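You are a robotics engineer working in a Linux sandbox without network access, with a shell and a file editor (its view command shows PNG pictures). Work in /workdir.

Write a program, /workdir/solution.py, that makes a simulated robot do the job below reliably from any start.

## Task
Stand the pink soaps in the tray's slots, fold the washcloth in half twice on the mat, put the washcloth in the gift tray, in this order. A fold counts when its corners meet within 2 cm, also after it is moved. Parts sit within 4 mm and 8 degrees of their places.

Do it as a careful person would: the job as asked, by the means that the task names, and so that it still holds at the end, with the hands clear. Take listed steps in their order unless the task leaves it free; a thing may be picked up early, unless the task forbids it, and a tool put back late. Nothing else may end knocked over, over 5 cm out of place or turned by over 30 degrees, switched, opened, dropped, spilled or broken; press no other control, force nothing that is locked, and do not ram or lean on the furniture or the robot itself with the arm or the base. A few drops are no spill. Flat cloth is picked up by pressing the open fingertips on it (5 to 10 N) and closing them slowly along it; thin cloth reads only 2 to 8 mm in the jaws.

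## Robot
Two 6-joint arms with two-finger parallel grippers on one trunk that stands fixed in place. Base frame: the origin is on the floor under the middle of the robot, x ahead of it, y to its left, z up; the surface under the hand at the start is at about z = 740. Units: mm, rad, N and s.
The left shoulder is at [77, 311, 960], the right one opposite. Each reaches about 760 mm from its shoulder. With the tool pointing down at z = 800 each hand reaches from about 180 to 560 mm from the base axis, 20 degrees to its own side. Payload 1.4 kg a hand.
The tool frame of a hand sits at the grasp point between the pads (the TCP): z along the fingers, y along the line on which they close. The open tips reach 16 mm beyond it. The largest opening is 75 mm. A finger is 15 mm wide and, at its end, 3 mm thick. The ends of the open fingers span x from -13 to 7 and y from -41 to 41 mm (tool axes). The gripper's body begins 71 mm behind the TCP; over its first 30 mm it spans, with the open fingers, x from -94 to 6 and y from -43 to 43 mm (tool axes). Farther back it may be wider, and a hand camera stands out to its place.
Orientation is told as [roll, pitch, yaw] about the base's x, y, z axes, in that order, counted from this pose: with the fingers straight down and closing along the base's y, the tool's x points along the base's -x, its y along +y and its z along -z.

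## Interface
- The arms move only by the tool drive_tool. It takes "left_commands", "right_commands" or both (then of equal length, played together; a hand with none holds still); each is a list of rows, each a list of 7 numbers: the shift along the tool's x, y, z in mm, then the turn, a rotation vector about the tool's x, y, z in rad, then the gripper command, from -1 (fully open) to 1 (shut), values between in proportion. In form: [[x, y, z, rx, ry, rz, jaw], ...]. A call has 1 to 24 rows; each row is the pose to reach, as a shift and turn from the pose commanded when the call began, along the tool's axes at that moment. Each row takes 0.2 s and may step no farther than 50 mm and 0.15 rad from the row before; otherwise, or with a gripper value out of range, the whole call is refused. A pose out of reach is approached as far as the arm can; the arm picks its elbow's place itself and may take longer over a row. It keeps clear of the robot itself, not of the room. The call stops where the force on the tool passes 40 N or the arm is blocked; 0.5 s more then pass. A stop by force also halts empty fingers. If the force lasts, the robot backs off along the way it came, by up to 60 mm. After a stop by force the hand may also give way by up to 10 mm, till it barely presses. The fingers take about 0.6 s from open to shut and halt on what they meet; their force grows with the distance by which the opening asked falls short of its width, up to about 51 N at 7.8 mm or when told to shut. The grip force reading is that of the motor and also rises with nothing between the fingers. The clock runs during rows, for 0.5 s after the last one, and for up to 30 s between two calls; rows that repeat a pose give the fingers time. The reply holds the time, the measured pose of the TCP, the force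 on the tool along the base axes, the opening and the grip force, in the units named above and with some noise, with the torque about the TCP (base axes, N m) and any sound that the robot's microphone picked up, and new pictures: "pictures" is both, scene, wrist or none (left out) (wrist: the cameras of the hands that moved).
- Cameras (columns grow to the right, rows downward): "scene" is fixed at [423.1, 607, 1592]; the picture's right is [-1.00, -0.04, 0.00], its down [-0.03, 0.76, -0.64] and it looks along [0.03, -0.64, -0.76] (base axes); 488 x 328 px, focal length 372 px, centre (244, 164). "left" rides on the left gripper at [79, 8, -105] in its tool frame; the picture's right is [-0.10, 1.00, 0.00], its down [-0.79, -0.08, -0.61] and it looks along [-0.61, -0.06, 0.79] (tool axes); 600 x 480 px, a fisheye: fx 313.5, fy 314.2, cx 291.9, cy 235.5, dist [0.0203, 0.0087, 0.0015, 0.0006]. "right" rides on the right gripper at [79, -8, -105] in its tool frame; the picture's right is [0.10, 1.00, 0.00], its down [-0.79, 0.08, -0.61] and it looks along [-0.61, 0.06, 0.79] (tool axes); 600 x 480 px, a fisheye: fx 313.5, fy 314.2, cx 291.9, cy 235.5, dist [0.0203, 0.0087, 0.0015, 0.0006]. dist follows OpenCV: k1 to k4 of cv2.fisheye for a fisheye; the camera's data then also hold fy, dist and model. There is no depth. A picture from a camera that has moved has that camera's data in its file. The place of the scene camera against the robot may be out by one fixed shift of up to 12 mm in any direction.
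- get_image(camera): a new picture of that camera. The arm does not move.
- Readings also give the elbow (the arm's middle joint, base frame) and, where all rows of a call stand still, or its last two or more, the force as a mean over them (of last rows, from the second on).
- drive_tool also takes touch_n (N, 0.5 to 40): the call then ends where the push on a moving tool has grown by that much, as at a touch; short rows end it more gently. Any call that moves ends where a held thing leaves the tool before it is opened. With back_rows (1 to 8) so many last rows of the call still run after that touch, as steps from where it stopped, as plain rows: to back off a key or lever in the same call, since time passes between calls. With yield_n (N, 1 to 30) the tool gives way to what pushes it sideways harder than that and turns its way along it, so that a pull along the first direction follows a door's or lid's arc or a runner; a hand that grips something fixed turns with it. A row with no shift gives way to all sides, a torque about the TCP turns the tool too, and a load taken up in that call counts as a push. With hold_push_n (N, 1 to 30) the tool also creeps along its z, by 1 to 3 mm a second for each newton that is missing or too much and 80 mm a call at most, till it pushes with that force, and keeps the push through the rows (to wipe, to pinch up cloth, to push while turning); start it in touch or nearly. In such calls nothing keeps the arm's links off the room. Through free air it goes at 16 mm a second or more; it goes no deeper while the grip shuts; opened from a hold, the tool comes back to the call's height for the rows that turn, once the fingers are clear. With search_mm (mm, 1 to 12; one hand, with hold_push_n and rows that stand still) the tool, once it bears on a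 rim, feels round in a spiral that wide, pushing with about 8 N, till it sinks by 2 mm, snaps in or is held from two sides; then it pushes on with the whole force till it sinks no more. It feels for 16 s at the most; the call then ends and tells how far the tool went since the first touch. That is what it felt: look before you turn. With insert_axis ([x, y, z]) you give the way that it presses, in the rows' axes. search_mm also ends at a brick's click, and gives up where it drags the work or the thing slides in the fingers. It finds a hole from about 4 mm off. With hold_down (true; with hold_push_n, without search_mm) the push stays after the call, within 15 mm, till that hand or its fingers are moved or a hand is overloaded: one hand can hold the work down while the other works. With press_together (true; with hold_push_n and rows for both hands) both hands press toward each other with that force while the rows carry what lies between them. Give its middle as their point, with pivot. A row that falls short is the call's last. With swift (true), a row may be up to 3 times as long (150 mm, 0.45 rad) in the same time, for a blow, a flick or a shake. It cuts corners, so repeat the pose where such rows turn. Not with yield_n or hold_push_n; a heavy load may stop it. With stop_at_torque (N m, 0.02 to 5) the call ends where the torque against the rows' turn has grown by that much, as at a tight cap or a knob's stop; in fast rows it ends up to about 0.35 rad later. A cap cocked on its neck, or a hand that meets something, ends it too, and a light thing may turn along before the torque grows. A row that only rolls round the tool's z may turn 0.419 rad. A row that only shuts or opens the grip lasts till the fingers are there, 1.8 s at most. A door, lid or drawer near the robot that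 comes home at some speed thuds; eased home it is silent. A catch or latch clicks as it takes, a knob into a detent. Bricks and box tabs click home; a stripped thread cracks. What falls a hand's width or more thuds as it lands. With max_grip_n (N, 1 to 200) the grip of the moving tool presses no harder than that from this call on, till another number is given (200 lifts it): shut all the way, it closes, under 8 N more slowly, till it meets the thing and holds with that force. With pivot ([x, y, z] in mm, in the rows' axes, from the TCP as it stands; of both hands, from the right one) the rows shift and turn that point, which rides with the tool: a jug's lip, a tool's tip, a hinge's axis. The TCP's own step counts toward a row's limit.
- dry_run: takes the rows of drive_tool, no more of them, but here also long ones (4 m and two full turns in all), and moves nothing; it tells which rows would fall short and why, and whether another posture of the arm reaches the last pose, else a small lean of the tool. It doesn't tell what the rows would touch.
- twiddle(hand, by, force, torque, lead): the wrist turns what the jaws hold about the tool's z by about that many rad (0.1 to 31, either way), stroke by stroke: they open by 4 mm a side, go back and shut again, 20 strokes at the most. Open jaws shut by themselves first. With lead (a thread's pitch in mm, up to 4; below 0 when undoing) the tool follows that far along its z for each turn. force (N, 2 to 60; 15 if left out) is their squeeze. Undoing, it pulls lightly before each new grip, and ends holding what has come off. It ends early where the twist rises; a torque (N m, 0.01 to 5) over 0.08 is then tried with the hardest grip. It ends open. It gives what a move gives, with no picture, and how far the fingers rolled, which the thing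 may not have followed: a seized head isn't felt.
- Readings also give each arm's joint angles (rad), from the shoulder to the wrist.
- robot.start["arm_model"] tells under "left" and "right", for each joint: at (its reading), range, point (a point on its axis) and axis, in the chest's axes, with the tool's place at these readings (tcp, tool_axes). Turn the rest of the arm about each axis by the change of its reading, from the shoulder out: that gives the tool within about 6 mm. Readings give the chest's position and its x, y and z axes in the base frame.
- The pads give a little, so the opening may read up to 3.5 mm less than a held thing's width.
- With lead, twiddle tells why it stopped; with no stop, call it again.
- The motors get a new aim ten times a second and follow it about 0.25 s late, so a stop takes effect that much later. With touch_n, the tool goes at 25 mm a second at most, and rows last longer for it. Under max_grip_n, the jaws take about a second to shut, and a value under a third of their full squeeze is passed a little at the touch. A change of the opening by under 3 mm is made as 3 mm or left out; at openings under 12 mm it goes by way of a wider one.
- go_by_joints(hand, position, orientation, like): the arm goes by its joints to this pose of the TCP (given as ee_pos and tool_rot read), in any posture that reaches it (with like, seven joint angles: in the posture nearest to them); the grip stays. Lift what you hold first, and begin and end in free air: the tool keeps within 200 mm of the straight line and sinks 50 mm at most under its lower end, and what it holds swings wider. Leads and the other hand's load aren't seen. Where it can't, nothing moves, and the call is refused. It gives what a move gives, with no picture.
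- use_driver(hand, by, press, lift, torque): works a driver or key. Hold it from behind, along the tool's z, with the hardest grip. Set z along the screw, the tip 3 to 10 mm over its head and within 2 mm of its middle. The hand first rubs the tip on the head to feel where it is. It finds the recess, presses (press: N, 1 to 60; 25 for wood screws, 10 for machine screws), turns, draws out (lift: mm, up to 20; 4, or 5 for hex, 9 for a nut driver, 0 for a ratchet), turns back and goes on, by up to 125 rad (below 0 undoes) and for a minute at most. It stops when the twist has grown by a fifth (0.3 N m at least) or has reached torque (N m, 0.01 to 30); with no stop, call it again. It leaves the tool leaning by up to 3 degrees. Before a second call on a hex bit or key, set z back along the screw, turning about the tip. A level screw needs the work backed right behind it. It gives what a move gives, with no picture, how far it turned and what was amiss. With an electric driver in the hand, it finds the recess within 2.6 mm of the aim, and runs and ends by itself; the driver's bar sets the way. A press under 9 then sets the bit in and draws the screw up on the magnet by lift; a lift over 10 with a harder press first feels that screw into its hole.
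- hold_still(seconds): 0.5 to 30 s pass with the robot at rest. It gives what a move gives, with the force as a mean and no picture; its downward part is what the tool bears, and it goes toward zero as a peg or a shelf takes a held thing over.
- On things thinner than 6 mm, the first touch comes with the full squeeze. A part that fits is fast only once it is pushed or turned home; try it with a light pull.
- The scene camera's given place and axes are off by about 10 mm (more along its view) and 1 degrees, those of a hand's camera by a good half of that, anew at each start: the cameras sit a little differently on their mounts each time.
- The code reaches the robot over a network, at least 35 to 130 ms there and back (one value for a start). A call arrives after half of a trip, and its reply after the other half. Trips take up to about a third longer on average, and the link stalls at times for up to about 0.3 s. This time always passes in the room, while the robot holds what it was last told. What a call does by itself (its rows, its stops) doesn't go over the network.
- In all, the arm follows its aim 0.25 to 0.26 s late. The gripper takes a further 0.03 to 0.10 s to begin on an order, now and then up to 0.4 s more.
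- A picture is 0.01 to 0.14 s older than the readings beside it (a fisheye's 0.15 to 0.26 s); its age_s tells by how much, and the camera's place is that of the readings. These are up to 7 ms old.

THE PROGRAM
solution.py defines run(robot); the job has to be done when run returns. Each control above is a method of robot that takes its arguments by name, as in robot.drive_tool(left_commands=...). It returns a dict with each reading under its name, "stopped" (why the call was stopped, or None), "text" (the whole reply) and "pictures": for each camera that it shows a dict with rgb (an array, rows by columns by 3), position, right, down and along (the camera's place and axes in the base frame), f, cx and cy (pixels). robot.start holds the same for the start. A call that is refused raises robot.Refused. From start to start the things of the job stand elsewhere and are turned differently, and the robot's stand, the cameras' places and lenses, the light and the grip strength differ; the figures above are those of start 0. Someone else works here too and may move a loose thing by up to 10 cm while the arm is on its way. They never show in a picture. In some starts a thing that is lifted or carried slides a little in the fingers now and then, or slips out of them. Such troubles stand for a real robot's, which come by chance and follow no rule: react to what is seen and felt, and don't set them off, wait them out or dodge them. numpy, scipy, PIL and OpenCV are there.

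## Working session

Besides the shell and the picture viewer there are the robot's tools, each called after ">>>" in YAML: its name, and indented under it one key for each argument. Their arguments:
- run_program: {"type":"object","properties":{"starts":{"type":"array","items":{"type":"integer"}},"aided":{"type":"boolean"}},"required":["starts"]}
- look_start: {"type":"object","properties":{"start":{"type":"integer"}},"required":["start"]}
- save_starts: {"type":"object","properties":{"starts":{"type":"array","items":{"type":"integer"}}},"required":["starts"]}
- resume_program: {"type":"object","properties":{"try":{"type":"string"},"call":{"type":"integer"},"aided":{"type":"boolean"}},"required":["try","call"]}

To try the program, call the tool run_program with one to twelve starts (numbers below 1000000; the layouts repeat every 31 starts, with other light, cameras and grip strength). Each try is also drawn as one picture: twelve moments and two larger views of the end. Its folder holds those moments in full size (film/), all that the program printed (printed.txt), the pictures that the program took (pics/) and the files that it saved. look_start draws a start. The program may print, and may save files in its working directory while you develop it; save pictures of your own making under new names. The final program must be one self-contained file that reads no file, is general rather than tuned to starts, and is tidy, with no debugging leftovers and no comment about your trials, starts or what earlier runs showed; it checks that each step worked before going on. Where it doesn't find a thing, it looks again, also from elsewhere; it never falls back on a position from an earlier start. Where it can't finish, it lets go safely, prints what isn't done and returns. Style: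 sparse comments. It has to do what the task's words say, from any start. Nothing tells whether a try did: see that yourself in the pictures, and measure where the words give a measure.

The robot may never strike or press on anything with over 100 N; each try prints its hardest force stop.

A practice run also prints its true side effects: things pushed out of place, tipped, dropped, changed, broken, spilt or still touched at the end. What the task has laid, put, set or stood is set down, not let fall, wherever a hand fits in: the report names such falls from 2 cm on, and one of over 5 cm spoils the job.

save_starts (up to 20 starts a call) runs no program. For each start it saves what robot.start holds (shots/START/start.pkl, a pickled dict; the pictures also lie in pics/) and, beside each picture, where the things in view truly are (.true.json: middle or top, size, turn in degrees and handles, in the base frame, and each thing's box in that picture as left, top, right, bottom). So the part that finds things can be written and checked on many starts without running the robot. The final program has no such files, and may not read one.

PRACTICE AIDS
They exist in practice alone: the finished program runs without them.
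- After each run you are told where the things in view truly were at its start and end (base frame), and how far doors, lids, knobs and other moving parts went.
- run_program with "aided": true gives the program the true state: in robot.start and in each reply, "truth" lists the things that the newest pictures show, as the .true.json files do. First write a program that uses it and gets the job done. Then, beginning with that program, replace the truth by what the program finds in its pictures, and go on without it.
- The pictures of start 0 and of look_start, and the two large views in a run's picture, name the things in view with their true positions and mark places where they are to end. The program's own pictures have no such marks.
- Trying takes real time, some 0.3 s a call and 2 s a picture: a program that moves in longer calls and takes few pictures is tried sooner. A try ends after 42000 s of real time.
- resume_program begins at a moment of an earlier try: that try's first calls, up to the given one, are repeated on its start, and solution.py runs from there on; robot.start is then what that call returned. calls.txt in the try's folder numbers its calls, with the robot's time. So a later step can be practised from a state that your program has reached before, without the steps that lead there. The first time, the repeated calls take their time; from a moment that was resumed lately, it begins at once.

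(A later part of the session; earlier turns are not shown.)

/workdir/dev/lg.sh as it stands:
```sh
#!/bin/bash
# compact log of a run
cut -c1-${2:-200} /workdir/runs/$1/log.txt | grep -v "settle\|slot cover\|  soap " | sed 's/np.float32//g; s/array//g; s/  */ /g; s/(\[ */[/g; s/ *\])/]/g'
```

>>> run_program:
  starts: [62,77,64,73,55,71]
  aided: true

```text
start 62: the program ran to its end; ended at 1035 s after 565 calls; force stops 0; side effects: none; picture: runs/079_start62/film.png
truly, at the start (base frame, mm): gift tray middle [533.0, -296.0, 756.0], turned -12.0 degrees; guest soap middle [344.0, 283.0, 767.0], turned -115.0 degrees; guest soap middle [536.0, 205.0, 767.0], turned -7.0 degrees; guest soap middle [369.0, 190.0, 767.0], turned -35.0 degrees; guest soap middle [522.0, 152.0, 767.0], turned 161.0 degrees; washcloth middle [441.0, -27.0, 760.0], its own corners [[454.0, -25.0, 745.0], [529.0, -109.0, 745.0], [321.0, -20.0, 745.0], [446.0, 112.0, 746.0]], 40% lying open; mat top [488.0, -40.0, 742.0], turned -90.0 degrees; gift tray top [499.0, -289.0, 746.0], turned -12.0 degrees; brown mailer right front ear middle [370.0, 433.0, 741.0], turned to -0.0 degrees (shut 90.0, open 0.0); brown mailer front wall middle [369.0, 540.0, 741.0], turned to 0.0 degrees (shut 90.0, open 0.0); brown mailer right outer wall middle [447.0, 424.0, 741.0], turned to -0.0 degrees (shut 90.0, open 0.0); brown mailer right wall top middle [447.0, 393.0, 741.0], turned to -0.0 degrees (shut 90.0, open 0.0); brown mailer middle [447.0, 540.0, 741.0], turned -90.0 degrees; brown mailer right inner wall middle [447.0, 363.0, 741.0], turned to -0.0 degrees (shut 90.0, open 0.0); brown mailer left front ear middle [370.0, 647.0, 741.0], turned to -0.0 degrees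 (shut 90.0, open 0.0); banded soap bar middle [448.0, 270.0, 755.0], turned -4.0 degrees
truly, at the end (base frame, mm): gift tray middle [533.0, -296.0, 756.0], turned -12.0 degrees; guest soap middle [640.0, -242.0, 774.0], turned 167.0 degrees; guest soap middle [629.0, -291.0, 773.0], turned -12.0 degrees; guest soap middle [618.0, -340.0, 773.0], turned -12.0 degrees; guest soap middle [608.0, -388.0, 772.0], turned 168.0 degrees; washcloth middle [499.0, -288.0, 759.0], its own corners [[443.0, -207.0, 753.0], [436.0, -215.0, 759.0], [437.0, -222.0, 770.0], [456.0, -217.0, 750.0]], 26% lying open; mat top [488.0, -40.0, 742.0], turned -90.0 degrees; gift tray top [499.0, -289.0, 746.0], turned -12.0 degrees; brown mailer right front ear middle [370.0, 433.0, 741.0], turned to -0.0 degrees (shut 90.0, open 0.0); brown mailer front wall middle [369.0, 540.0, 741.0], turned to 0.0 degrees (shut 90.0, open 0.0); brown mailer right wall top middle [447.0, 393.0, 741.0], turned to -0.0 degrees (shut 90.0, open 0.0); brown mailer right inner wall middle [447.0, 363.0, 741.0], turned to -0.0 degrees (shut 90.0, open 0.0); brown mailer right outer wall middle [447.0, 424.0, 741.0], turned to -0.0 degrees (shut 90.0, open 0.0); banded soap bar middle [448.0, 270.0, 755.0], turned -4.0 degrees; brown mailer middle [447.0, 540.0, 741.0], turned -90.0 degrees; brown mailer right back ear middle [525.0, 432.0, 741.0], turned to 0.0 degrees (shut 90.0, open 0.0)
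truly, parts that move: brown mailer right front ear turns from 90 (shut) to 0 (open) degrees: -0 at the start, -0 to -0 on the way, -0 at the end; brown mailer front wall turns from 90 (shut) to 0 (open) degrees: 0 at the start, 0 to 0 on the way, 0 at the end; brown mailer right outer wall turns from 90 (shut) to 0 (open) degrees: -0 at the start, -0 to -0 on the way, -0 at the end; brown mailer right wall top turns from 90 (shut) to 0 (open) degrees: -0 at the start, -0 to -0 on the way, -0 at the end; brown mailer right inner wall turns from 90 (shut) to 0 (open) degrees: -0 at the start, -0 to -0 on the way, -0 at the end; brown mailer left front ear turns from 90 (shut) to 0 (open) degrees: -0 at the start, -0 to -0 on the way, -0 at the end; brown mailer right back ear turns from 90 (shut) to 0 (open) degrees: 0 at the start, 0 to 0 on the way, 0 at the end; brown mailer right lid wing turns from 90 (shut) to 0 (open) degrees: 0 at the start, 0 to 0 on the way, 0 at the end
Done.

start 77: the program ran to its end; ended at 1307 s after 634 calls; force stops 0; side effects: none; picture: runs/079_start77/film.png
truly, at the start (base frame, mm): gift tray middle [622.0, -127.0, 756.0], turned 52.0 degrees; guest soap middle [288.0, 223.0, 767.0], turned 139.0 degrees; guest soap middle [364.0, 247.0, 767.0], turned -144.0 degrees; guest soap middle [572.0, 256.0, 767.0], turned -2.0 degrees; guest soap middle [450.0, 233.0, 767.0], turned 148.0 degrees; washcloth middle [341.0, 23.0, 760.0], its own corners [[354.0, 25.0, 745.0], [429.0, -59.0, 745.0], [221.0, 30.0, 745.0], [346.0, 162.0, 746.0]], 40% lying open; mat top [388.0, 10.0, 742.0], turned -90.0 degrees; gift tray top [601.0, -154.0, 747.0], turned 52.0 degrees; brown mailer right front ear middle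 [270.0, 483.0, 741.0], turned to -0.0 degrees (shut 90.0, open 0.0); brown mailer front wall middle [269.0, 590.0, 741.0], turned to 0.0 degrees (shut 90.0, open 0.0); brown mailer right outer wall middle [347.0, 474.0, 741.0], turned to -0.0 degrees (shut 90.0, open 0.0); brown mailer right wall top middle [347.0, 443.0, 741.0], turned to -0.0 degrees (shut 90.0, open 0.0); brown mailer right inner wall middle [347.0, 413.0, 741.0], turned to -0.0 degrees (shut 90.0, open 0.0); brown mailer middle [347.0, 590.0, 741.0], turned -90.0 degrees; banded soap bar middle [348.0, 320.0, 755.0], turned -4.0 degrees; brown mailer right back ear middle [425.0, 483.0, 741.0], turned to 0.0 degrees (shut 90.0, open 0.0)
truly, at the end (base frame, mm): gift tray middle [593.0, -143.0, 757.0], turned 38.0 degrees; guest soap middle [682.0, -103.0, 773.0], turned 38.0 degrees; guest soap middle [713.0, -143.0, 772.0], turned -140.0 degrees; guest soap middle [620.0, -25.0, 773.0], turned -140.0 degrees; guest soap middle [650.0, -64.0, 773.0], turned 39.0 degrees; washcloth middle [584.0, -163.0, 760.0], its own corners [[607.0, -77.0, 766.0], [597.0, -69.0, 762.0], [605.0, -72.0, 752.0], [604.0, -84.0, 777.0]], 26% lying open; mat top [388.0, 10.0, 742.0], turned -90.0 degrees; gift tray top [566.0, -164.0, 747.0], turned 38.0 degrees; banded soap bar middle [348.0, 320.0, 755.0], turned -4.0 degrees; brown mailer right front ear middle [270.0, 483.0, 741.0], turned to -0.0 degrees (shut 90.0, open 0.0); brown mailer right inner wall middle [347.0, 413.0, 741.0], turned to -0.0 degrees (shut 90.0, open 0.0); brown mailer right wall top middle [347.0, 443.0, 741.0], turned to -0.0 degrees (shut 90.0, open 0.0); brown mailer right outer wall middle [347.0, 474.0, 741.0], turned to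 -0.0 degrees (shut 90.0, open 0.0); brown mailer right back ear middle [425.0, 483.0, 741.0], turned to 0.0 degrees (shut 90.0, open 0.0); brown mailer front wall middle [269.0, 590.0, 741.0], turned to 0.0 degrees (shut 90.0, open 0.0); brown mailer middle [347.0, 590.0, 741.0], turned -90.0 degrees
truly, parts that move: brown mailer right front ear turns from 90 (shut) to 0 (open) degrees: -0 at the start, -0 to -0 on the way, -0 at the end; brown mailer front wall turns from 90 (shut) to 0 (open) degrees: 0 at the start, 0 to 0 on the way, 0 at the end; brown mailer right outer wall turns from 90 (shut) to 0 (open) degrees: -0 at the start, -0 to -0 on the way, -0 at the end; brown mailer right wall top turns from 90 (shut) to 0 (open) degrees: -0 at the start, -0 to -0 on the way, -0 at the end; brown mailer right inner wall turns from 90 (shut) to 0 (open) degrees: -0 at the start, -0 to -0 on the way, -0 at the end; brown mailer right back ear turns from 90 (shut) to 0 (open) degrees: 0 at the start, 0 to 0 on the way, 0 at the end; brown mailer right lid wing turns from 90 (shut) to 0 (open) degrees: 0 at the start, 0 to 0 on the way, 0 at the end; brown mailer back wall turns from 90 (shut) to 0 (open) degrees: -0 at the start, -0 to -0 on the way, -0 at the end
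Done.

start 64: the program ran to its end; ended at 1015 s after 579 calls; force stops 0; side effects: none; picture: runs/079_start64/film.png
truly, at the start (base frame, mm): gift tray middle [484.0, -312.0, 756.0], turned -12.0 degrees; guest soap middle [293.0, 177.0, 767.0], turned -174.0 degrees; guest soap middle [415.0, 162.0, 767.0], turned -81.0 degrees; guest soap middle [294.0, 249.0, 767.0], turned -110.0 degrees; guest soap middle [509.0, 208.0, 767.0], turned 149.0 degrees; washcloth middle [391.0, -27.0, 760.0], its own corners [[404.0, -25.0, 745.0], [479.0, -109.0, 745.0], [271.0, -20.0, 745.0], [396.0, 112.0, 746.0]], 40% lying open; mat top [438.0, -40.0, 742.0], turned -90.0 degrees; gift tray top [451.0, -305.0, 746.0], turned -12.0 degrees; banded soap bar middle [398.0, 270.0, 755.0], turned -4.0 degrees; brown mailer right inner wall middle [397.0, 363.0, 741.0], turned to -0.0 degrees (shut 90.0, open 0.0); brown mailer right wall top middle [397.0, 393.0, 741.0], turned to -0.0 degrees (shut 90.0, open 0.0); brown mailer right front ear middle [319.0, 433.0, 741.0], turned to -0.0 degrees (shut 90.0, open 0.0); brown mailer right outer wall middle [397.0, 424.0, 741.0], turned to -0.0 degrees (shut 90.0, open 0.0); brown mailer right back ear middle [475.0, 433.0, 741.0], turned to 0.0 degrees (shut 90.0, open 0.0)
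truly, at the end (base frame, mm): gift tray middle [484.0, -312.0, 756.0], turned -12.0 degrees; guest soap middle [560.0, -404.0, 772.0], turned 168.0 degrees; guest soap middle [581.0, -306.0, 773.0], turned 168.0 degrees; guest soap middle [590.0, -259.0, 774.0], turned 168.0 degrees; guest soap middle [570.0, -355.0, 773.0], turned -11.0 degrees; washcloth middle [449.0, -309.0, 759.0], its own corners [[404.0, -226.0, 759.0], [405.0, -223.0, 750.0], [399.0, -235.0, 750.0], [408.0, -232.0, 767.0]], 25% lying open; mat top [438.0, -40.0, 742.0], turned -90.0 degrees; gift tray top [451.0, -305.0, 746.0], turned -12.0 degrees; brown mailer right front ear middle [319.0, 433.0, 741.0], turned to -0.0 degrees (shut 90.0, open 0.0); brown mailer right wall top middle [397.0, 393.0, 741.0], turned to -0.0 degrees (shut 90.0, open 0.0); brown mailer right outer wall middle [397.0, 424.0, 741.0], turned to -0.0 degrees (shut 90.0, open 0.0); brown mailer right inner wall middle [397.0, 363.0, 741.0], turned to -0.0 degrees (shut 90.0, open 0.0); brown mailer front wall middle [318.0, 540.0, 741.0], turned to 0.0 degrees (shut 90.0, open 0.0); banded soap bar middle [398.0, 270.0, 755.0], turned -4.0 degrees; brown mailer middle [397.0, 540.0, 741.0], turned -90.0 degrees; brown mailer right back ear middle [475.0, 433.0, 741.0], turned to 0.0 degrees (shut 90.0, open 0.0)
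truly, parts that move: brown mailer right inner wall turns from 90 (shut) to 0 (open) degrees: -0 at the start, -0 to -0 on the way, -0 at the end; brown mailer right wall top turns from 90 (shut) to 0 (open) degrees: -0 at the start, -0 to -0 on the way, -0 at the end; brown mailer right front ear turns from 90 (shut) to 0 (open) degrees: -0 at the start, -0 to -0 on the way, -0 at the end; brown mailer right outer wall turns from 90 (shut) to 0 (open) degrees: -0 at the start, -0 to -0 on the way, -0 at the end; brown mailer right back ear turns from 90 (shut) to 0 (open) degrees: 0 at the start, 0 to 0 on the way, 0 at the end; brown mailer front wall turns from 90 (shut) to 0 (open) degrees: 0 at the start, 0 to 0 on the way, 0 at the end; brown mailer right lid wing turns from 90 (shut) to 0 (open) degrees: 0 at the start, 0 to 0 on the way, 0 at the end; brown mailer back wall turns from 90 (shut) to 0 (open) degrees: -0 at the start, -0 to -0 on the way, -0 at the end
Done.

start 73: the program ran to its end; ended at 3832 s after 2065 calls; force stops 0; side effects: none; picture: runs/079_start73/film.png
truly, at the start (base frame, mm): gift tray middle [612.0, -166.0, 756.0], turned -74.0 degrees; guest soap middle [252.0, 233.0, 767.0], turned -66.0 degrees; guest soap middle [455.0, 305.0, 767.0], turned 58.0 degrees; guest soap middle [523.0, 196.0, 767.0], turned 149.0 degrees; guest soap middle [418.0, 197.0, 767.0], turned -84.0 degrees; washcloth middle [341.0, -27.0, 760.0], its own corners [[354.0, -25.0, 745.0], [429.0, -109.0, 745.0], [221.0, -20.0, 745.0], [346.0, 112.0, 746.0]], 40% lying open; mat top [388.0, -40.0, 742.0], turned -90.0 degrees; gift tray top [602.0, -133.0, 747.0], turned -74.0 degrees; brown mailer right front ear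 middle [270.0, 433.0, 741.0], turned to -0.0 degrees (shut 90.0, open 0.0); brown mailer front wall middle [269.0, 540.0, 741.0], turned to 0.0 degrees (shut 90.0, open 0.0); brown mailer middle [347.0, 540.0, 741.0], turned -90.0 degrees; brown mailer right outer wall middle [347.0, 424.0, 741.0], turned to -0.0 degrees (shut 90.0, open 0.0); brown mailer right wall top middle [347.0, 393.0, 741.0], turned to -0.0 degrees (shut 90.0, open 0.0); brown mailer right inner wall middle [347.0, 363.0, 741.0], turned to -0.0 degrees (shut 90.0, open 0.0); brown mailer left front ear middle [270.0, 647.0, 741.0], turned to -0.0 degrees (shut 90.0, open 0.0); brown mailer right back ear middle [425.0, 433.0, 741.0], turned to 0.0 degrees (shut 90.0, open 0.0)
truly, at the end (base frame, mm): gift tray middle [612.0, -166.0, 756.0], turned -76.0 degrees; guest soap middle [609.0, -263.0, 773.0], turned 104.0 degrees; guest soap middle [561.0, -275.0, 774.0], turned 104.0 degrees; guest soap middle [658.0, -251.0, 773.0], turned 103.0 degrees; guest soap middle [708.0, -238.0, 772.0], turned -76.0 degrees; washcloth middle [392.0, 69.0, 745.0], its own corners [[552.0, -12.0, 767.0], [299.0, -100.0, 751.0], [221.0, 165.0, 743.0], [483.0, 233.0, 756.0]], 100% lying open; mat top [388.0, -40.0, 742.0], turned -90.0 degrees; gift tray top [604.0, -133.0, 747.0], turned -76.0 degrees; brown mailer right front ear middle [270.0, 433.0, 741.0], turned to -0.0 degrees (shut 90.0, open 0.0); brown mailer right wall top middle [347.0, 393.0, 741.0], turned to -0.0 degrees (shut 90.0, open 0.0); brown mailer right inner wall middle [347.0, 363.0, 741.0], turned to -0.0 degrees (shut 90.0, open 0.0); brown mailer right outer wall middle [347.0, 424.0, 741.0], turned to -0.0 degrees (shut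 90.0, open 0.0); banded soap bar middle [340.0, 279.0, 755.0], turned -5.0 degrees; brown mailer front wall middle [269.0, 540.0, 741.0], turned to 0.0 degrees (shut 90.0, open 0.0); brown mailer middle [347.0, 540.0, 741.0], turned -90.0 degrees; brown mailer right back ear middle [425.0, 433.0, 741.0], turned to 0.0 degrees (shut 90.0, open 0.0)
truly, parts that move: brown mailer right front ear turns from 90 (shut) to 0 (open) degrees: -0 at the start, -0 to -0 on the way, -0 at the end; brown mailer front wall turns from 90 (shut) to 0 (open) degrees: 0 at the start, 0 to 0 on the way, 0 at the end; brown mailer right outer wall turns from 90 (shut) to 0 (open) degrees: -0 at the start, -0 to -0 on the way, -0 at the end; brown mailer right wall top turns from 90 (shut) to 0 (open) degrees: -0 at the start, -0 to -0 on the way, -0 at the end; brown mailer right inner wall turns from 90 (shut) to 0 (open) degrees: -0 at the start, -0 to -0 on the way, -0 at the end; brown mailer left front ear turns from 90 (shut) to 0 (open) degrees: -0 at the start, -0 to -0 on the way, -0 at the end; brown mailer right back ear turns from 90 (shut) to 0 (open) degrees: 0 at the start, 0 to 0 on the way, 0 at the end; brown mailer right lid wing turns from 90 (shut) to 0 (open) degrees: 0 at the start, 0 to 0 on the way, 0 at the end
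Not done: folding the washcloth, laying it in the tray (the washcloth could not be folded neatly).

start 55: the program ran to its end; ended at 1745 s after 897 calls; force stops 0; side effects: none; picture: runs/079_start55/film.png
truly, at the start (base frame, mm): gift tray middle [516.0, -244.0, 757.0], turned -2.0 degrees; guest soap middle [405.0, 186.0, 767.0], turned -37.0 degrees; guest soap middle [516.0, 227.0, 767.0], turned 161.0 degrees; guest soap middle [630.0, 157.0, 767.0], turned -31.0 degrees; guest soap middle [292.0, 227.0, 767.0], turned 66.0 degrees; washcloth middle [391.0, -11.0, 762.0], its own corners [[402.0, -12.0, 745.0], [478.0, -95.0, 745.0], [268.0, -1.0, 745.0], [395.0, 126.0, 747.0]], 37% lying open; mat top [438.0, -40.0, 742.0], turned -90.0 degrees; gift tray top [482.0, -242.0, 747.0], turned -2.0 degrees; banded soap bar middle [398.0, 270.0, 755.0], turned -4.0 degrees; brown mailer right inner wall middle [397.0, 363.0, 741.0], turned to -0.0 degrees (shut 90.0, open 0.0); brown mailer right wall top middle [397.0, 393.0, 741.0], turned to -0.0 degrees (shut 90.0, open 0.0); brown mailer right front ear middle [320.0, 433.0, 741.0], turned to -0.0 degrees (shut 90.0, open 0.0); brown mailer right outer wall middle [397.0, 424.0, 741.0], turned to -0.0 degrees (shut 90.0, open 0.0); brown mailer right back ear middle [475.0, 433.0, 741.0], turned to 0.0 degrees (shut 90.0, open 0.0); brown mailer right lid wing middle [554.0, 443.0, 741.0], turned to 0.0 degrees (shut 90.0, open 0.0)
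truly, at the end (base frame, mm): gift tray middle [516.0, -244.0, 757.0], turned -2.0 degrees; guest soap middle [610.0, -223.0, 774.0], turned -2.0 degrees; guest soap middle [608.0, -273.0, 773.0], turned 178.0 degrees; guest soap middle [606.0, -322.0, 772.0], turned 178.0 degrees; guest soap middle [613.0, -172.0, 775.0], turned -2.0 degrees; washcloth middle [478.0, -244.0, 759.0], its own corners [[411.0, -175.0, 756.0], [412.0, -174.0, 761.0], [413.0, -184.0, 776.0], [418.0, -184.0, 750.0]], 26% lying open; mat top [438.0, -40.0, 742.0], turned -90.0 degrees; gift tray top [482.0, -242.0, 747.0], turned -2.0 degrees; brown mailer right front ear middle [320.0, 433.0, 741.0], turned to -0.0 degrees (shut 90.0, open 0.0); brown mailer right wall top middle [397.0, 393.0, 741.0], turned to -0.0 degrees (shut 90.0, open 0.0); brown mailer right inner wall middle [397.0, 363.0, 741.0], turned to -0.0 degrees (shut 90.0, open 0.0); brown mailer right outer wall middle [397.0, 424.0, 741.0], turned to -0.0 degrees (shut 90.0, open 0.0); brown mailer front wall middle [319.0, 540.0, 741.0], turned to 0.0 degrees (shut 90.0, open 0.0); banded soap bar middle [398.0, 270.0, 755.0], turned -4.0 degrees; brown mailer middle [397.0, 540.0, 741.0], turned -90.0 degrees; brown mailer right back ear middle [475.0, 433.0, 741.0], turned to 0.0 degrees (shut 90.0, open 0.0)
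truly, parts that move: brown mailer right inner wall turns from 90 (shut) to 0 (open) degrees: -0 at the start, -0 to -0 on the way, -0 at the end; brown mailer right wall top turns from 90 (shut) to 0 (open) degrees: -0 at the start, -0 to -0 on the way, -0 at the end; brown mailer right front ear turns from 90 (shut) to 0 (open) degrees: -0 at the start, -0 to -0 on the way, -0 at the end; brown mailer right outer wall turns from 90 (shut) to 0 (open) degrees: -0 at the start, -0 to -0 on the way, -0 at the end; brown mailer right back ear turns from 90 (shut) to 0 (open) degrees: 0 at the start, 0 to 0 on the way, 0 at the end; brown mailer right lid wing turns from 90 (shut) to 0 (open) degrees: 0 at the start, 0 to 0 on the way, 0 at the end; brown mailer front wall turns from 90 (shut) to 0 (open) degrees: 0 at the start, 0 to 0 on the way, 0 at the end; brown mailer back wall turns from 90 (shut) to 0 (open) degrees: -0 at the start, -0 to -0 on the way, -0 at the end
Done.

start 71: the program ran to its end; ended at 747 s after 421 calls; force stops 0; side effects: none; picture: runs/079_start71/film.png
truly, at the start (base frame, mm): gift tray middle [561.0, -225.0, 756.0], turned -8.0 degrees; guest soap middle [346.0, 241.0, 767.0], turned -136.0 degrees; guest soap middle [629.0, 297.0, 767.0], turned 1.0 degrees; guest soap middle [443.0, 223.0, 767.0], turned 157.0 degrees; guest soap middle [528.0, 237.0, 767.0], turned 45.0 degrees; washcloth middle [441.0, 23.0, 760.0], its own corners [[454.0, 25.0, 745.0], [529.0, -59.0, 745.0], [321.0, 30.0, 745.0], [446.0, 162.0, 746.0]], 40% lying open; mat top [488.0, 10.0, 742.0], turned -90.0 degrees; gift tray top [527.0, -220.0, 746.0], turned -8.0 degrees; brown mailer right front ear middle [370.0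, 483.0, 741.0], turned to -0.0 degrees (shut 90.0, open 0.0); brown mailer front wall middle [369.0, 590.0, 741.0], turned to 0.0 degrees (shut 90.0, open 0.0); brown mailer right outer wall middle [447.0, 474.0, 741.0], turned to -0.0 degrees (shut 90.0, open 0.0); brown mailer right wall top middle [447.0, 443.0, 741.0], turned to -0.0 degrees (shut 90.0, open 0.0); brown mailer right inner wall middle [447.0, 413.0, 741.0], turned to -0.0 degrees (shut 90.0, open 0.0); brown mailer middle [447.0, 590.0, 741.0], turned -90.0 degrees; banded soap bar middle [448.0, 320.0, 755.0], turned -4.0 degrees; brown mailer left front ear middle [370.0, 697.0, 741.0], turned to -0.0 degrees (shut 90.0, open 0.0)
truly, at the end (base frame, mm): gift tray middle [555.0, -221.0, 756.0], turned -10.0 degrees; guest soap middle [660.0, -165.0, 774.0], turned 170.0 degrees; guest soap middle [634.0, -311.0, 772.0], turned -10.0 degrees; guest soap middle [651.0, -214.0, 773.0], turned 170.0 degrees; guest soap middle [643.0, -261.0, 773.0], turned -10.0 degrees; washcloth middle [519.0, -215.0, 758.0], its own corners [[458.0, -143.0, 759.0], [457.0, -142.0, 764.0], [459.0, -151.0, 775.0], [455.0, -154.0, 751.0]], 26% lying open; mat top [488.0, 10.0, 742.0], turned -90.0 degrees; gift tray top [522.0, -215.0, 746.0], turned -10.0 degrees; brown mailer right front ear middle [370.0, 483.0, 741.0], turned to -0.0 degrees (shut 90.0, open 0.0); banded soap bar middle [448.0, 320.0, 755.0], turned -4.0 degrees; brown mailer right inner wall middle [447.0, 413.0, 741.0], turned to -0.0 degrees (shut 90.0, open 0.0); brown mailer right wall top middle [447.0, 443.0, 741.0], turned to -0.0 degrees (shut 90.0, open 0.0); brown mailer right outer wall middle [447.0, 474.0, 741.0], turned to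 -0.0 degrees (shut 90.0, open 0.0); brown mailer front wall middle [369.0, 590.0, 741.0], turned to 0.0 degrees (shut 90.0, open 0.0); brown mailer middle [447.0, 590.0, 741.0], turned -90.0 degrees; brown mailer right back ear middle [525.0, 482.0, 741.0], turned to 0.0 degrees (shut 90.0, open 0.0)
truly, parts that move: brown mailer right front ear turns from 90 (shut) to 0 (open) degrees: -0 at the start, -0 to -0 on the way, -0 at the end; brown mailer front wall turns from 90 (shut) to 0 (open) degrees: 0 at the start, 0 to 0 on the way, 0 at the end; brown mailer right outer wall turns from 90 (shut) to 0 (open) degrees: -0 at the start, -0 to -0 on the way, -0 at the end; brown mailer right wall top turns from 90 (shut) to 0 (open) degrees: -0 at the start, -0 to -0 on the way, -0 at the end; brown mailer right inner wall turns from 90 (shut) to 0 (open) degrees: -0 at the start, -0 to -0 on the way, -0 at the end; brown mailer left front ear turns from 90 (shut) to 0 (open) degrees: -0 at the start, -0 to -0 on the way, -0 at the end; brown mailer right back ear turns from 90 (shut) to 0 (open) degrees: 0 at the start, 0 to 0 on the way, 0 at the end; brown mailer right lid wing turns from 90 (shut) to 0 (open) degrees: 0 at the start, 0 to 0 on the way, 0 at the end
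Done.
```

```bash
cd /workdir; python3 dev/sum.py 079; cat dev/l.sh; for s in 62 77 64 55 71; do echo == $s; grep "FOLD 2\|QUARTER\|STOW\|IN TRAY\|  seen\|stroked\|spread " runs/079_start$s/log.txt | awk '/FOLD 2/{p=1} p' | cut -c1-200 | tail -22; done
```

```text
079_55 ! <a soap slipped out of the fingers> soaps@223/444s Sx2 F1@282 !x2 ~x5 F2 Q26 (24.3) ~ (21.5) ~ (19.0) UNFOLD@493 !x2 Sx2 Dx2 Sx2 F1@665 ~x4 F2 Q23 (21.2) ~ (16.3) ~ (15.4) stow16@863 T12 (11.8) DONE 12 z[8, 14, 19, 34]
079_62 soaps@200/363s Sx4 F1@313 ~x5 F2 Q23 (19.3) ~ (17.8) ~ (14.7) stow20@532 T20 (15.3) DONE 20 z[8, 11, 17, 28]
079_64 soaps@185/344s S F1@220 !x2 ~ F2 Q23 (20.2) ~ (20.6) ~ (19.1) ~ (18.4) UNFOLD@338 ! Sx2 F1@412 ~x2 F2 Q21 (21.0) ~ (14.0) stow12@545 T13 (11.1) DONE 13 z[8, 8, 17, 25]
079_71 soaps@201/372s S F1@239 ! ~x3 F2 Q15 (12.3) stow15@388 T12 (8.9) DONE 12 z[9, 17, 22, 33]
079_73 ! <a soap is no longer where it was> ! <a soap slipped out of the fingers> soaps@288/599s Sx4 F1@398 ! <a corner of the washcloth can't be mad> ~ <a corner of the washcloth can't be mad> ~ F2 Q19 (17.9) ~ (14.5) ~ (12.9) <the folded washcloth can't be brought > Q16 (13.0) <the folded washcloth can't be brought > Q16 (12.8) <the folded washcloth can't be brought > UNFOLD@616 !x2 S <the washcloth is no longer where it wa> Sx6 F1@802 ! ~ F2 Q17 (16.8) ~ (14.7) <the folded washcloth can't be brought > Q16 (14.9) <the folded washcloth can't be brought > Q16 (15.4) <the folded washcloth can't be brought > UNFOLD@964 Sx2 Dx3 Sx2 F1@1156 ! ~x2 F2 Q21 (21.9) ~ (13.9) <the folded washcloth can't be brought > Q13 (10.2) <the folded washcloth can't be brought > Q13 (9.9) <the folded washcloth can't be brought > UNFOLD@1341 Sx6 ! F1@1518 ~x4 F2 Q26 (27.3) ~ (15.2) <the folded washcloth can't be brought > Q14 (17.4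) <the folded washcloth can't be brought > Q14 (16.7) ~ <a corner of the washcloth can't be mad> UNFOLD@1757 D S F1@1837 ~ F2 Q17 (15.6) ~ (13.4) <the folded washcloth can't be brought > Q14 (12.6) <the folded washcloth can't be brought > Q14 (13.7) <the folded washcloth can't be brought > UNFOLD@1999 !x2 Sx2 TROUBLE the washcloth could not be folded neatly
079_77 DRAW TRAY <the tray is no longer where it was> DRAW TRAYx6 soaps@288/623s Sx3 D S D S F1@466 ~x2 F2 Q17 (53.1) ~ (14.0) stow15@602 T17 (14.6) DONE 17 z[10, 20, 24, 35]
#!/bin/bash
# key lines of the cloth stage
/workdir/dev/lg.sh $1 ${2:-200} | sed -n '/SOAPS DONE/,$p' > /tmp/l.txt; [ -s /tmp/l.txt ] || /workdir/dev/lg.sh $1 ${2:-200} > /tmp/l.txt
grep -v "flat?\|] look\| plan\|pressed\|folded?\|widths\|] tray\|heaps\|left the tool" /tmp/l.txt | sed 's/^\[\([0-9]*\) [0-9]*s\]/\1/'
== 62
[469 880s] FOLD 2 [495.55   7.47   0.01  -1.  ] -2.39 C (-69,-152,2) (-72,126,11) (-66,137,3) (-55,-141,1) span 289
[492 922s] QUARTER [492.56  76.18  -0.01  -1.  ] C (-67,-82,3) (-72,-65,13) (-64,-59,25) (-54,-71,1) span 23
[495 925s]   seen [-65.9 -62.9] [-67.4 -70.3] [-71.6 -66.4] [-67.4 -82.1] true (-54,-71,1) (-67,-82,3) (-72,-65,13) (-64,-59,25)
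[495 925s]   spread 19.3
[504 938s] stroked [-16. -29.] [ -5. -14.] short [-1.26 -1.29] z 15.38 [ 4.4 -4.5  0.6] C (-69,-85,3) (-74,-68,12) (-67,-67,26) (-54,-72,1) span 20
[508 944s]   seen [-72.5 -67.9] [-67.4 -70.3] [-74.4 -70.6] [-69.1 -85.4] true (-54,-72,1) (-69,-85,3) (-74,-68,11) (-71,-66,23)
[508 944s]   spread 17.8
[518 959s] stroked [ -0. -29.] [ 3. -9.] short [ 0.4  -1.56] z 14.77 [ 4.1 -4.8  1.5] C (-69,-85,3) (-74,-71,11) (-70,-69,22) (-54,-72,1) span 20
[522 963s]   seen [-71.2 -71.8] [-67.4 -70.3] [-73.1 -72.9] [-68.6 -84.9] true (-54,-72,1) (-69,-85,3) (-74,-71,11) (-71,-69,22)
[522 963s]   spread 14.7
[532 985s] STOW C (-69,-85,3) (-74,-71,11) (-71,-69,22) (-54,-72,1) span 20
[553 1017s] IN TRAY [ 498.76 -289.91   -0.13   -1.  ] C (-69,-72,11) (-75,-64,17) (-73,-57,28) (-55,-64,8) span 20
[556 1019s]   seen [-75.1 -55.8] [-70.1 -60. ] [-76.9 -61.4] [-71.4 -70.6] true (-55,-64,8) (-69,-72,11) (-75,-64,17) (-73,-57,28)
[556 1019s]   spread 15.3
== 77
[553 1184s] FOLD 2 [324.09  46.96   3.18   1.  ] -2.07 C (-72,126,9) (-67,-148,17) (-71,-138,6) (-68,138,3) span 285
[575 1220s] QUARTER [328.49 117.35   3.24   1.  ] C (-67,-60,20) (-65,-73,17) (-67,-65,6) (-61,-56,30) span 17
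[578 1222s]   seen [-60.9 -59.9] [-66.3 -62.9] [-66.1 -24.1] [-63.1 -77.1] true (-67,-65,6) (-65,-73,17) (-67,-60,20) (-61,-56,30)
[578 1222s]   spread 53.1
[587 1235s] stroked [-24. -23.] [-9. -8.] short [-1.42  0.25] z 15.43 [-3.8  0.1  1.3] C (-68,-65,23) (-65,-75,18) (-68,-66,6) (-62,-60,34) span 15
[591 1239s]   seen [-67.8 -63.8] [-66.3 -62.9] [-64.9 -76.9] [-64.9 -76.9] true (-68,-66,6) (-64,-75,17) (-69,-65,20) (-66,-61,32)
[591 1239s]   spread 14.0
[602 1260s] STOW C (-69,-65,20) (-64,-75,17) (-68,-66,6) (-66,-61,32) span 15
[623 1289s] IN TRAY [ 573.36 -165.15    3.69    1.  ] C (-66,-62,24) (-62,-74,20) (-67,-67,10) (-60,-57,35) span 17
[626 1292s]   seen [-62.6 -58.1] [-64.3 -62.7] [-67.1 -60.1] [-62.9 -72.6] true (-67,-67,10) (-62,-74,20) (-66,-62,24) (-60,-57,35)
[626 1292s]   spread 14.6
== 64
[334 592s] stroked [-10. -30.] [ -1. -10.] short [-1.21 -1.02] z 15.93 [ 4.6 -4.5  0.9] C (-67,-86,11) (-72,-69,15) (-70,-67,27) (-69,-71,2) span 19
[338 595s]   seen [-69.5 -68.4] [-72.4 -68.7] [-67.4 -86.4] [-67.6 -86.1] true (-69,-71,2) (-66,-86,10) (-72,-69,15) (-70,-67,26)
[338 595s]   spread 18.4
[452 814s]   seen [-59.2 134. ] [-62.5 140.5] ledges 3.3 6.5 true (-58,139,12) (-61,132,26)
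[456 823s]   seen [ -50.9 -140.7] [ -63.1 -140.7] ledges 12.2 -0.0 true (-63,-136,2) (-48,-141,6)
[464 834s] stroked [-20. -88.] [-16. -13.] short [-0.23 -0.1 ] z 7.58 [ 3.9 -2.8  1.1] C (-63,126,26) (-59,-146,1) (-64,-137,1) (-58,139,12) span 285
[469 843s]   seen [-66.2 128.4] [-59.1 140.8] ledges -0.3 12.3 true (-58,139,12) (-63,126,26)
[476 855s]   seen [ -60.9 -147. ] [ -66.4 -147.2] ledges 1.5 0.2 true (-64,-136,1) (-59,-146,2)
[486 872s] stroked [25. 92.] [15. -5.] short [ 7.71 -2.22] z 6.93 [-9.3 -2.3  5.2] C (-59,127,26) (-60,-146,2) (-64,-136,1) (-58,139,12) span 285
[490 878s]   seen [-55.2 128.5] [-54.4 140. ] ledges 2.0 11.6 true (-54,139,12) (-55,126,27)
[497 889s]   seen [ -62.2 -146.6] [ -66.9 -146.6] ledges 0.9 0.0 true (-64,-136,1) (-60,-145,3)
[498 889s] FOLD 2 [471.34   8.35   0.08  -1.  ] -3.47 C (-69,122,27) (-64,-150,3) (-68,-141,1) (-68,135,12) span 285
[520 922s] QUARTER [459.75  73.96   0.05  -1.  ] C (-66,-68,13) (-60,-80,4) (-64,-73,1) (-64,-59,20) span 21
[523 926s]   seen [-66.8 -59.7] [-66.8 -72. ] [-61.6 -80.1] [-61.6 -80.1] true (-64,-73,1) (-60,-80,4) (-66,-68,13) (-64,-59,20)
[523 926s]   spread 21.0
[530 936s] stroked [ -4. -30.] [  3. -20.] short [-0.31 -1.54] z 15.33 [ 3.9 -3.6  0. ] C (-64,-75,12) (-59,-84,1) (-64,-73,1) (-62,-73,22) span 12
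[534 940s]   seen [-64.4 -74.6] [-66.8 -72. ] [-64.9 -76.1] [-59.9 -84.1] true (-59,-84,1) (-64,-73,1) (-64,-76,12) (-63,-73,20)
[534 940s]   spread 14.0
[545 964s] STOW C (-64,-76,12) (-59,-84,1) (-64,-73,1) (-63,-73,20) span 12
[567 998s] IN TRAY [ 455.89 -305.57   -0.21   -1.  ] C (-64,-70,17) (-64,-73,8) (-67,-60,8) (-59,-65,25) span 13
[570 1001s]   seen [-61.5 -61.5] [-72.6 -61. ] [-65.9 -69.1] [-65.6 -69.1] true (-64,-73,8) (-67,-60,8) (-64,-70,17) (-59,-65,25)
[570 1001s]   spread 11.1
== 55
[752 1499s]   seen [-46.6 132.3] [-45.6 141.5] ledges -0.0 9.2 true (-46,141,3) (-47,130,12)
[760 1513s]   seen [ -64.1 -144.5] [ -60.4 -144.5] ledges 0.0 -0.0 true (-58,-138,1) (-63,-144,6)
[769 1526s] stroked [-20. -84.] [  0. -12.] short [ 1.22 -2.32] z 6.97 [-6.1  1.4  3.9] C (-61,-149,5) (-52,126,12) (-46,141,3) (-58,-138,1) span 291
[774 1535s]   seen [-50.9 128.4] [-44.9 141.7] ledges -0.0 13.4 true (-46,141,3) (-52,127,12)
[781 1548s]   seen [ -62.7 -149.1] [ -59.6 -149.1] ledges -0.0 -0.0 true (-58,-138,1) (-61,-149,6)
[791 1566s] stroked [25. 92.] [14. -3.] short [ 1.53 -1.54] z 6.86 [-4.6  1.3  3. ] C (-62,-147,6) (-45,128,12) (-44,141,3) (-58,-137,1) span 289
[795 1571s]   seen [-45.8 130.8] [-43.9 142.5] ledges -0.0 11.7 true (-44,141,3) (-45,128,12)
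[802 1585s]   seen [ -64.7 -146.8] [ -60.9 -146.8] ledges -0.0 -0.0 true (-58,-138,1) (-62,-147,6)
[803 1585s] FOLD 2 [407.32   7.19   5.55  -1.  ] -3.28 C (-67,-157,6) (-68,119,12) (-67,132,3) (-63,-147,1) span 289
[824 1624s] QUARTER [453.74  64.06   5.51  -1.  ] C (-66,-78,6) (-64,-71,12) (-60,-56,27) (-63,-70,1) span 23
[827 1627s]   seen [-60.  -57.1] [-65.4 -67.8] [-66.9 -76.9] [-66.9 -77.1] true (-63,-70,1) (-66,-78,6) (-64,-71,12) (-60,-56,27)
[827 1627s]   spread 21.2
[835 1640s] stroked [-18. -28.] [ -9. -18.] short [ 0.34 -0.34] z 15.89 [ 0.  -4.   0.6] C (-68,-82,6) (-67,-78,12) (-63,-63,30) (-62,-71,1) span 19
[839 1646s]   seen [-64.8 -65.8] [-65.4 -67.8] [-68.1 -81.6] [-67.9 -81.9] true (-63,-70,1) (-68,-82,5) (-68,-78,11) (-67,-64,27)
[839 1646s]   spread 16.3
[848 1658s] stroked [-18. -28.] [-4. -8.] short [-0.36 -1.93] z 15.41 [-3.1 -2.   1.8] C (-68,-82,5) (-68,-78,11) (-67,-66,28) (-62,-71,1) span 16
[852 1662s]   seen [-68.4 -67. ] [-65.4 -67.8] [-69.1 -82.4] [-68.9 -82.4] true (-63,-70,1) (-68,-82,5) (-68,-79,11) (-69,-66,27)
[852 1662s]   spread 15.4
[863 1688s] STOW C (-68,-82,5) (-68,-79,11) (-69,-66,27) (-63,-70,1) span 16
[885 1724s] IN TRAY [ 475.97 -243.85    0.02   -1.  ] C (-67,-71,14) (-66,-72,19) (-65,-62,34) (-60,-61,8) span 12
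[888 1728s]   seen [-63.5 -62.4] [-63.4 -60.3] [-67.4 -71.4] [-66.9 -70.9] true (-60,-61,8) (-67,-71,14) (-66,-72,19) (-65,-62,34)
[888 1728s]   spread 11.8
== 71
[354 640s] FOLD 2 [428.92  52.17   5.72  -1.  ] -0.39 C (-67,-146,12) (-75,129,12) (-69,145,1) (-69,-132,2) span 291
[374 666s] QUARTER [459.49 113.86   5.7   -1.  ] C (-62,-75,9) (-63,-76,15) (-58,-70,26) (-64,-61,2) span 15
[377 668s]   seen [-62.5 -67.9] [-64.7 -62.3] [-66.9 -74.4] [-67.1 -74.1] true (-64,-61,2) (-62,-75,9) (-63,-76,15) (-58,-70,26)
[377 668s]   spread 12.3
[388 692s] STOW C (-62,-75,9) (-63,-76,15) (-58,-70,26) (-64,-61,2) span 15
[410 729s] IN TRAY [ 518.85 -212.7    -0.02   -1.  ] C (-67,-72,17) (-68,-73,22) (-65,-64,33) (-69,-61,9) span 12
[413 731s]   seen [-68. -64.] [-65.9 -64.3] [-68.4 -72.9] [-68.4 -72.1] true (-69,-61,9) (-67,-72,17) (-68,-73,22) (-65,-64,33)
[413 731s]   spread 8.9
```

```bash
cd /workdir && wc -l src/*.py && ls runs | tail -12
```

```text
   210 src/a_geometry.py
   552 src/b_vision.py
   544 src/c_robot.py
   480 src/d_soaps.py
   185 src/e_cloth_sight.py
   236 src/f_cloth_plan.py
   394 src/g_cloth.py
    21 src/h_main.py
  2622 total
076_start21
076_start3
077_start21
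077_start3
078_start12
078_start21
079_start55
079_start62
079_start64
079_start71
079_start73
079_start77
```

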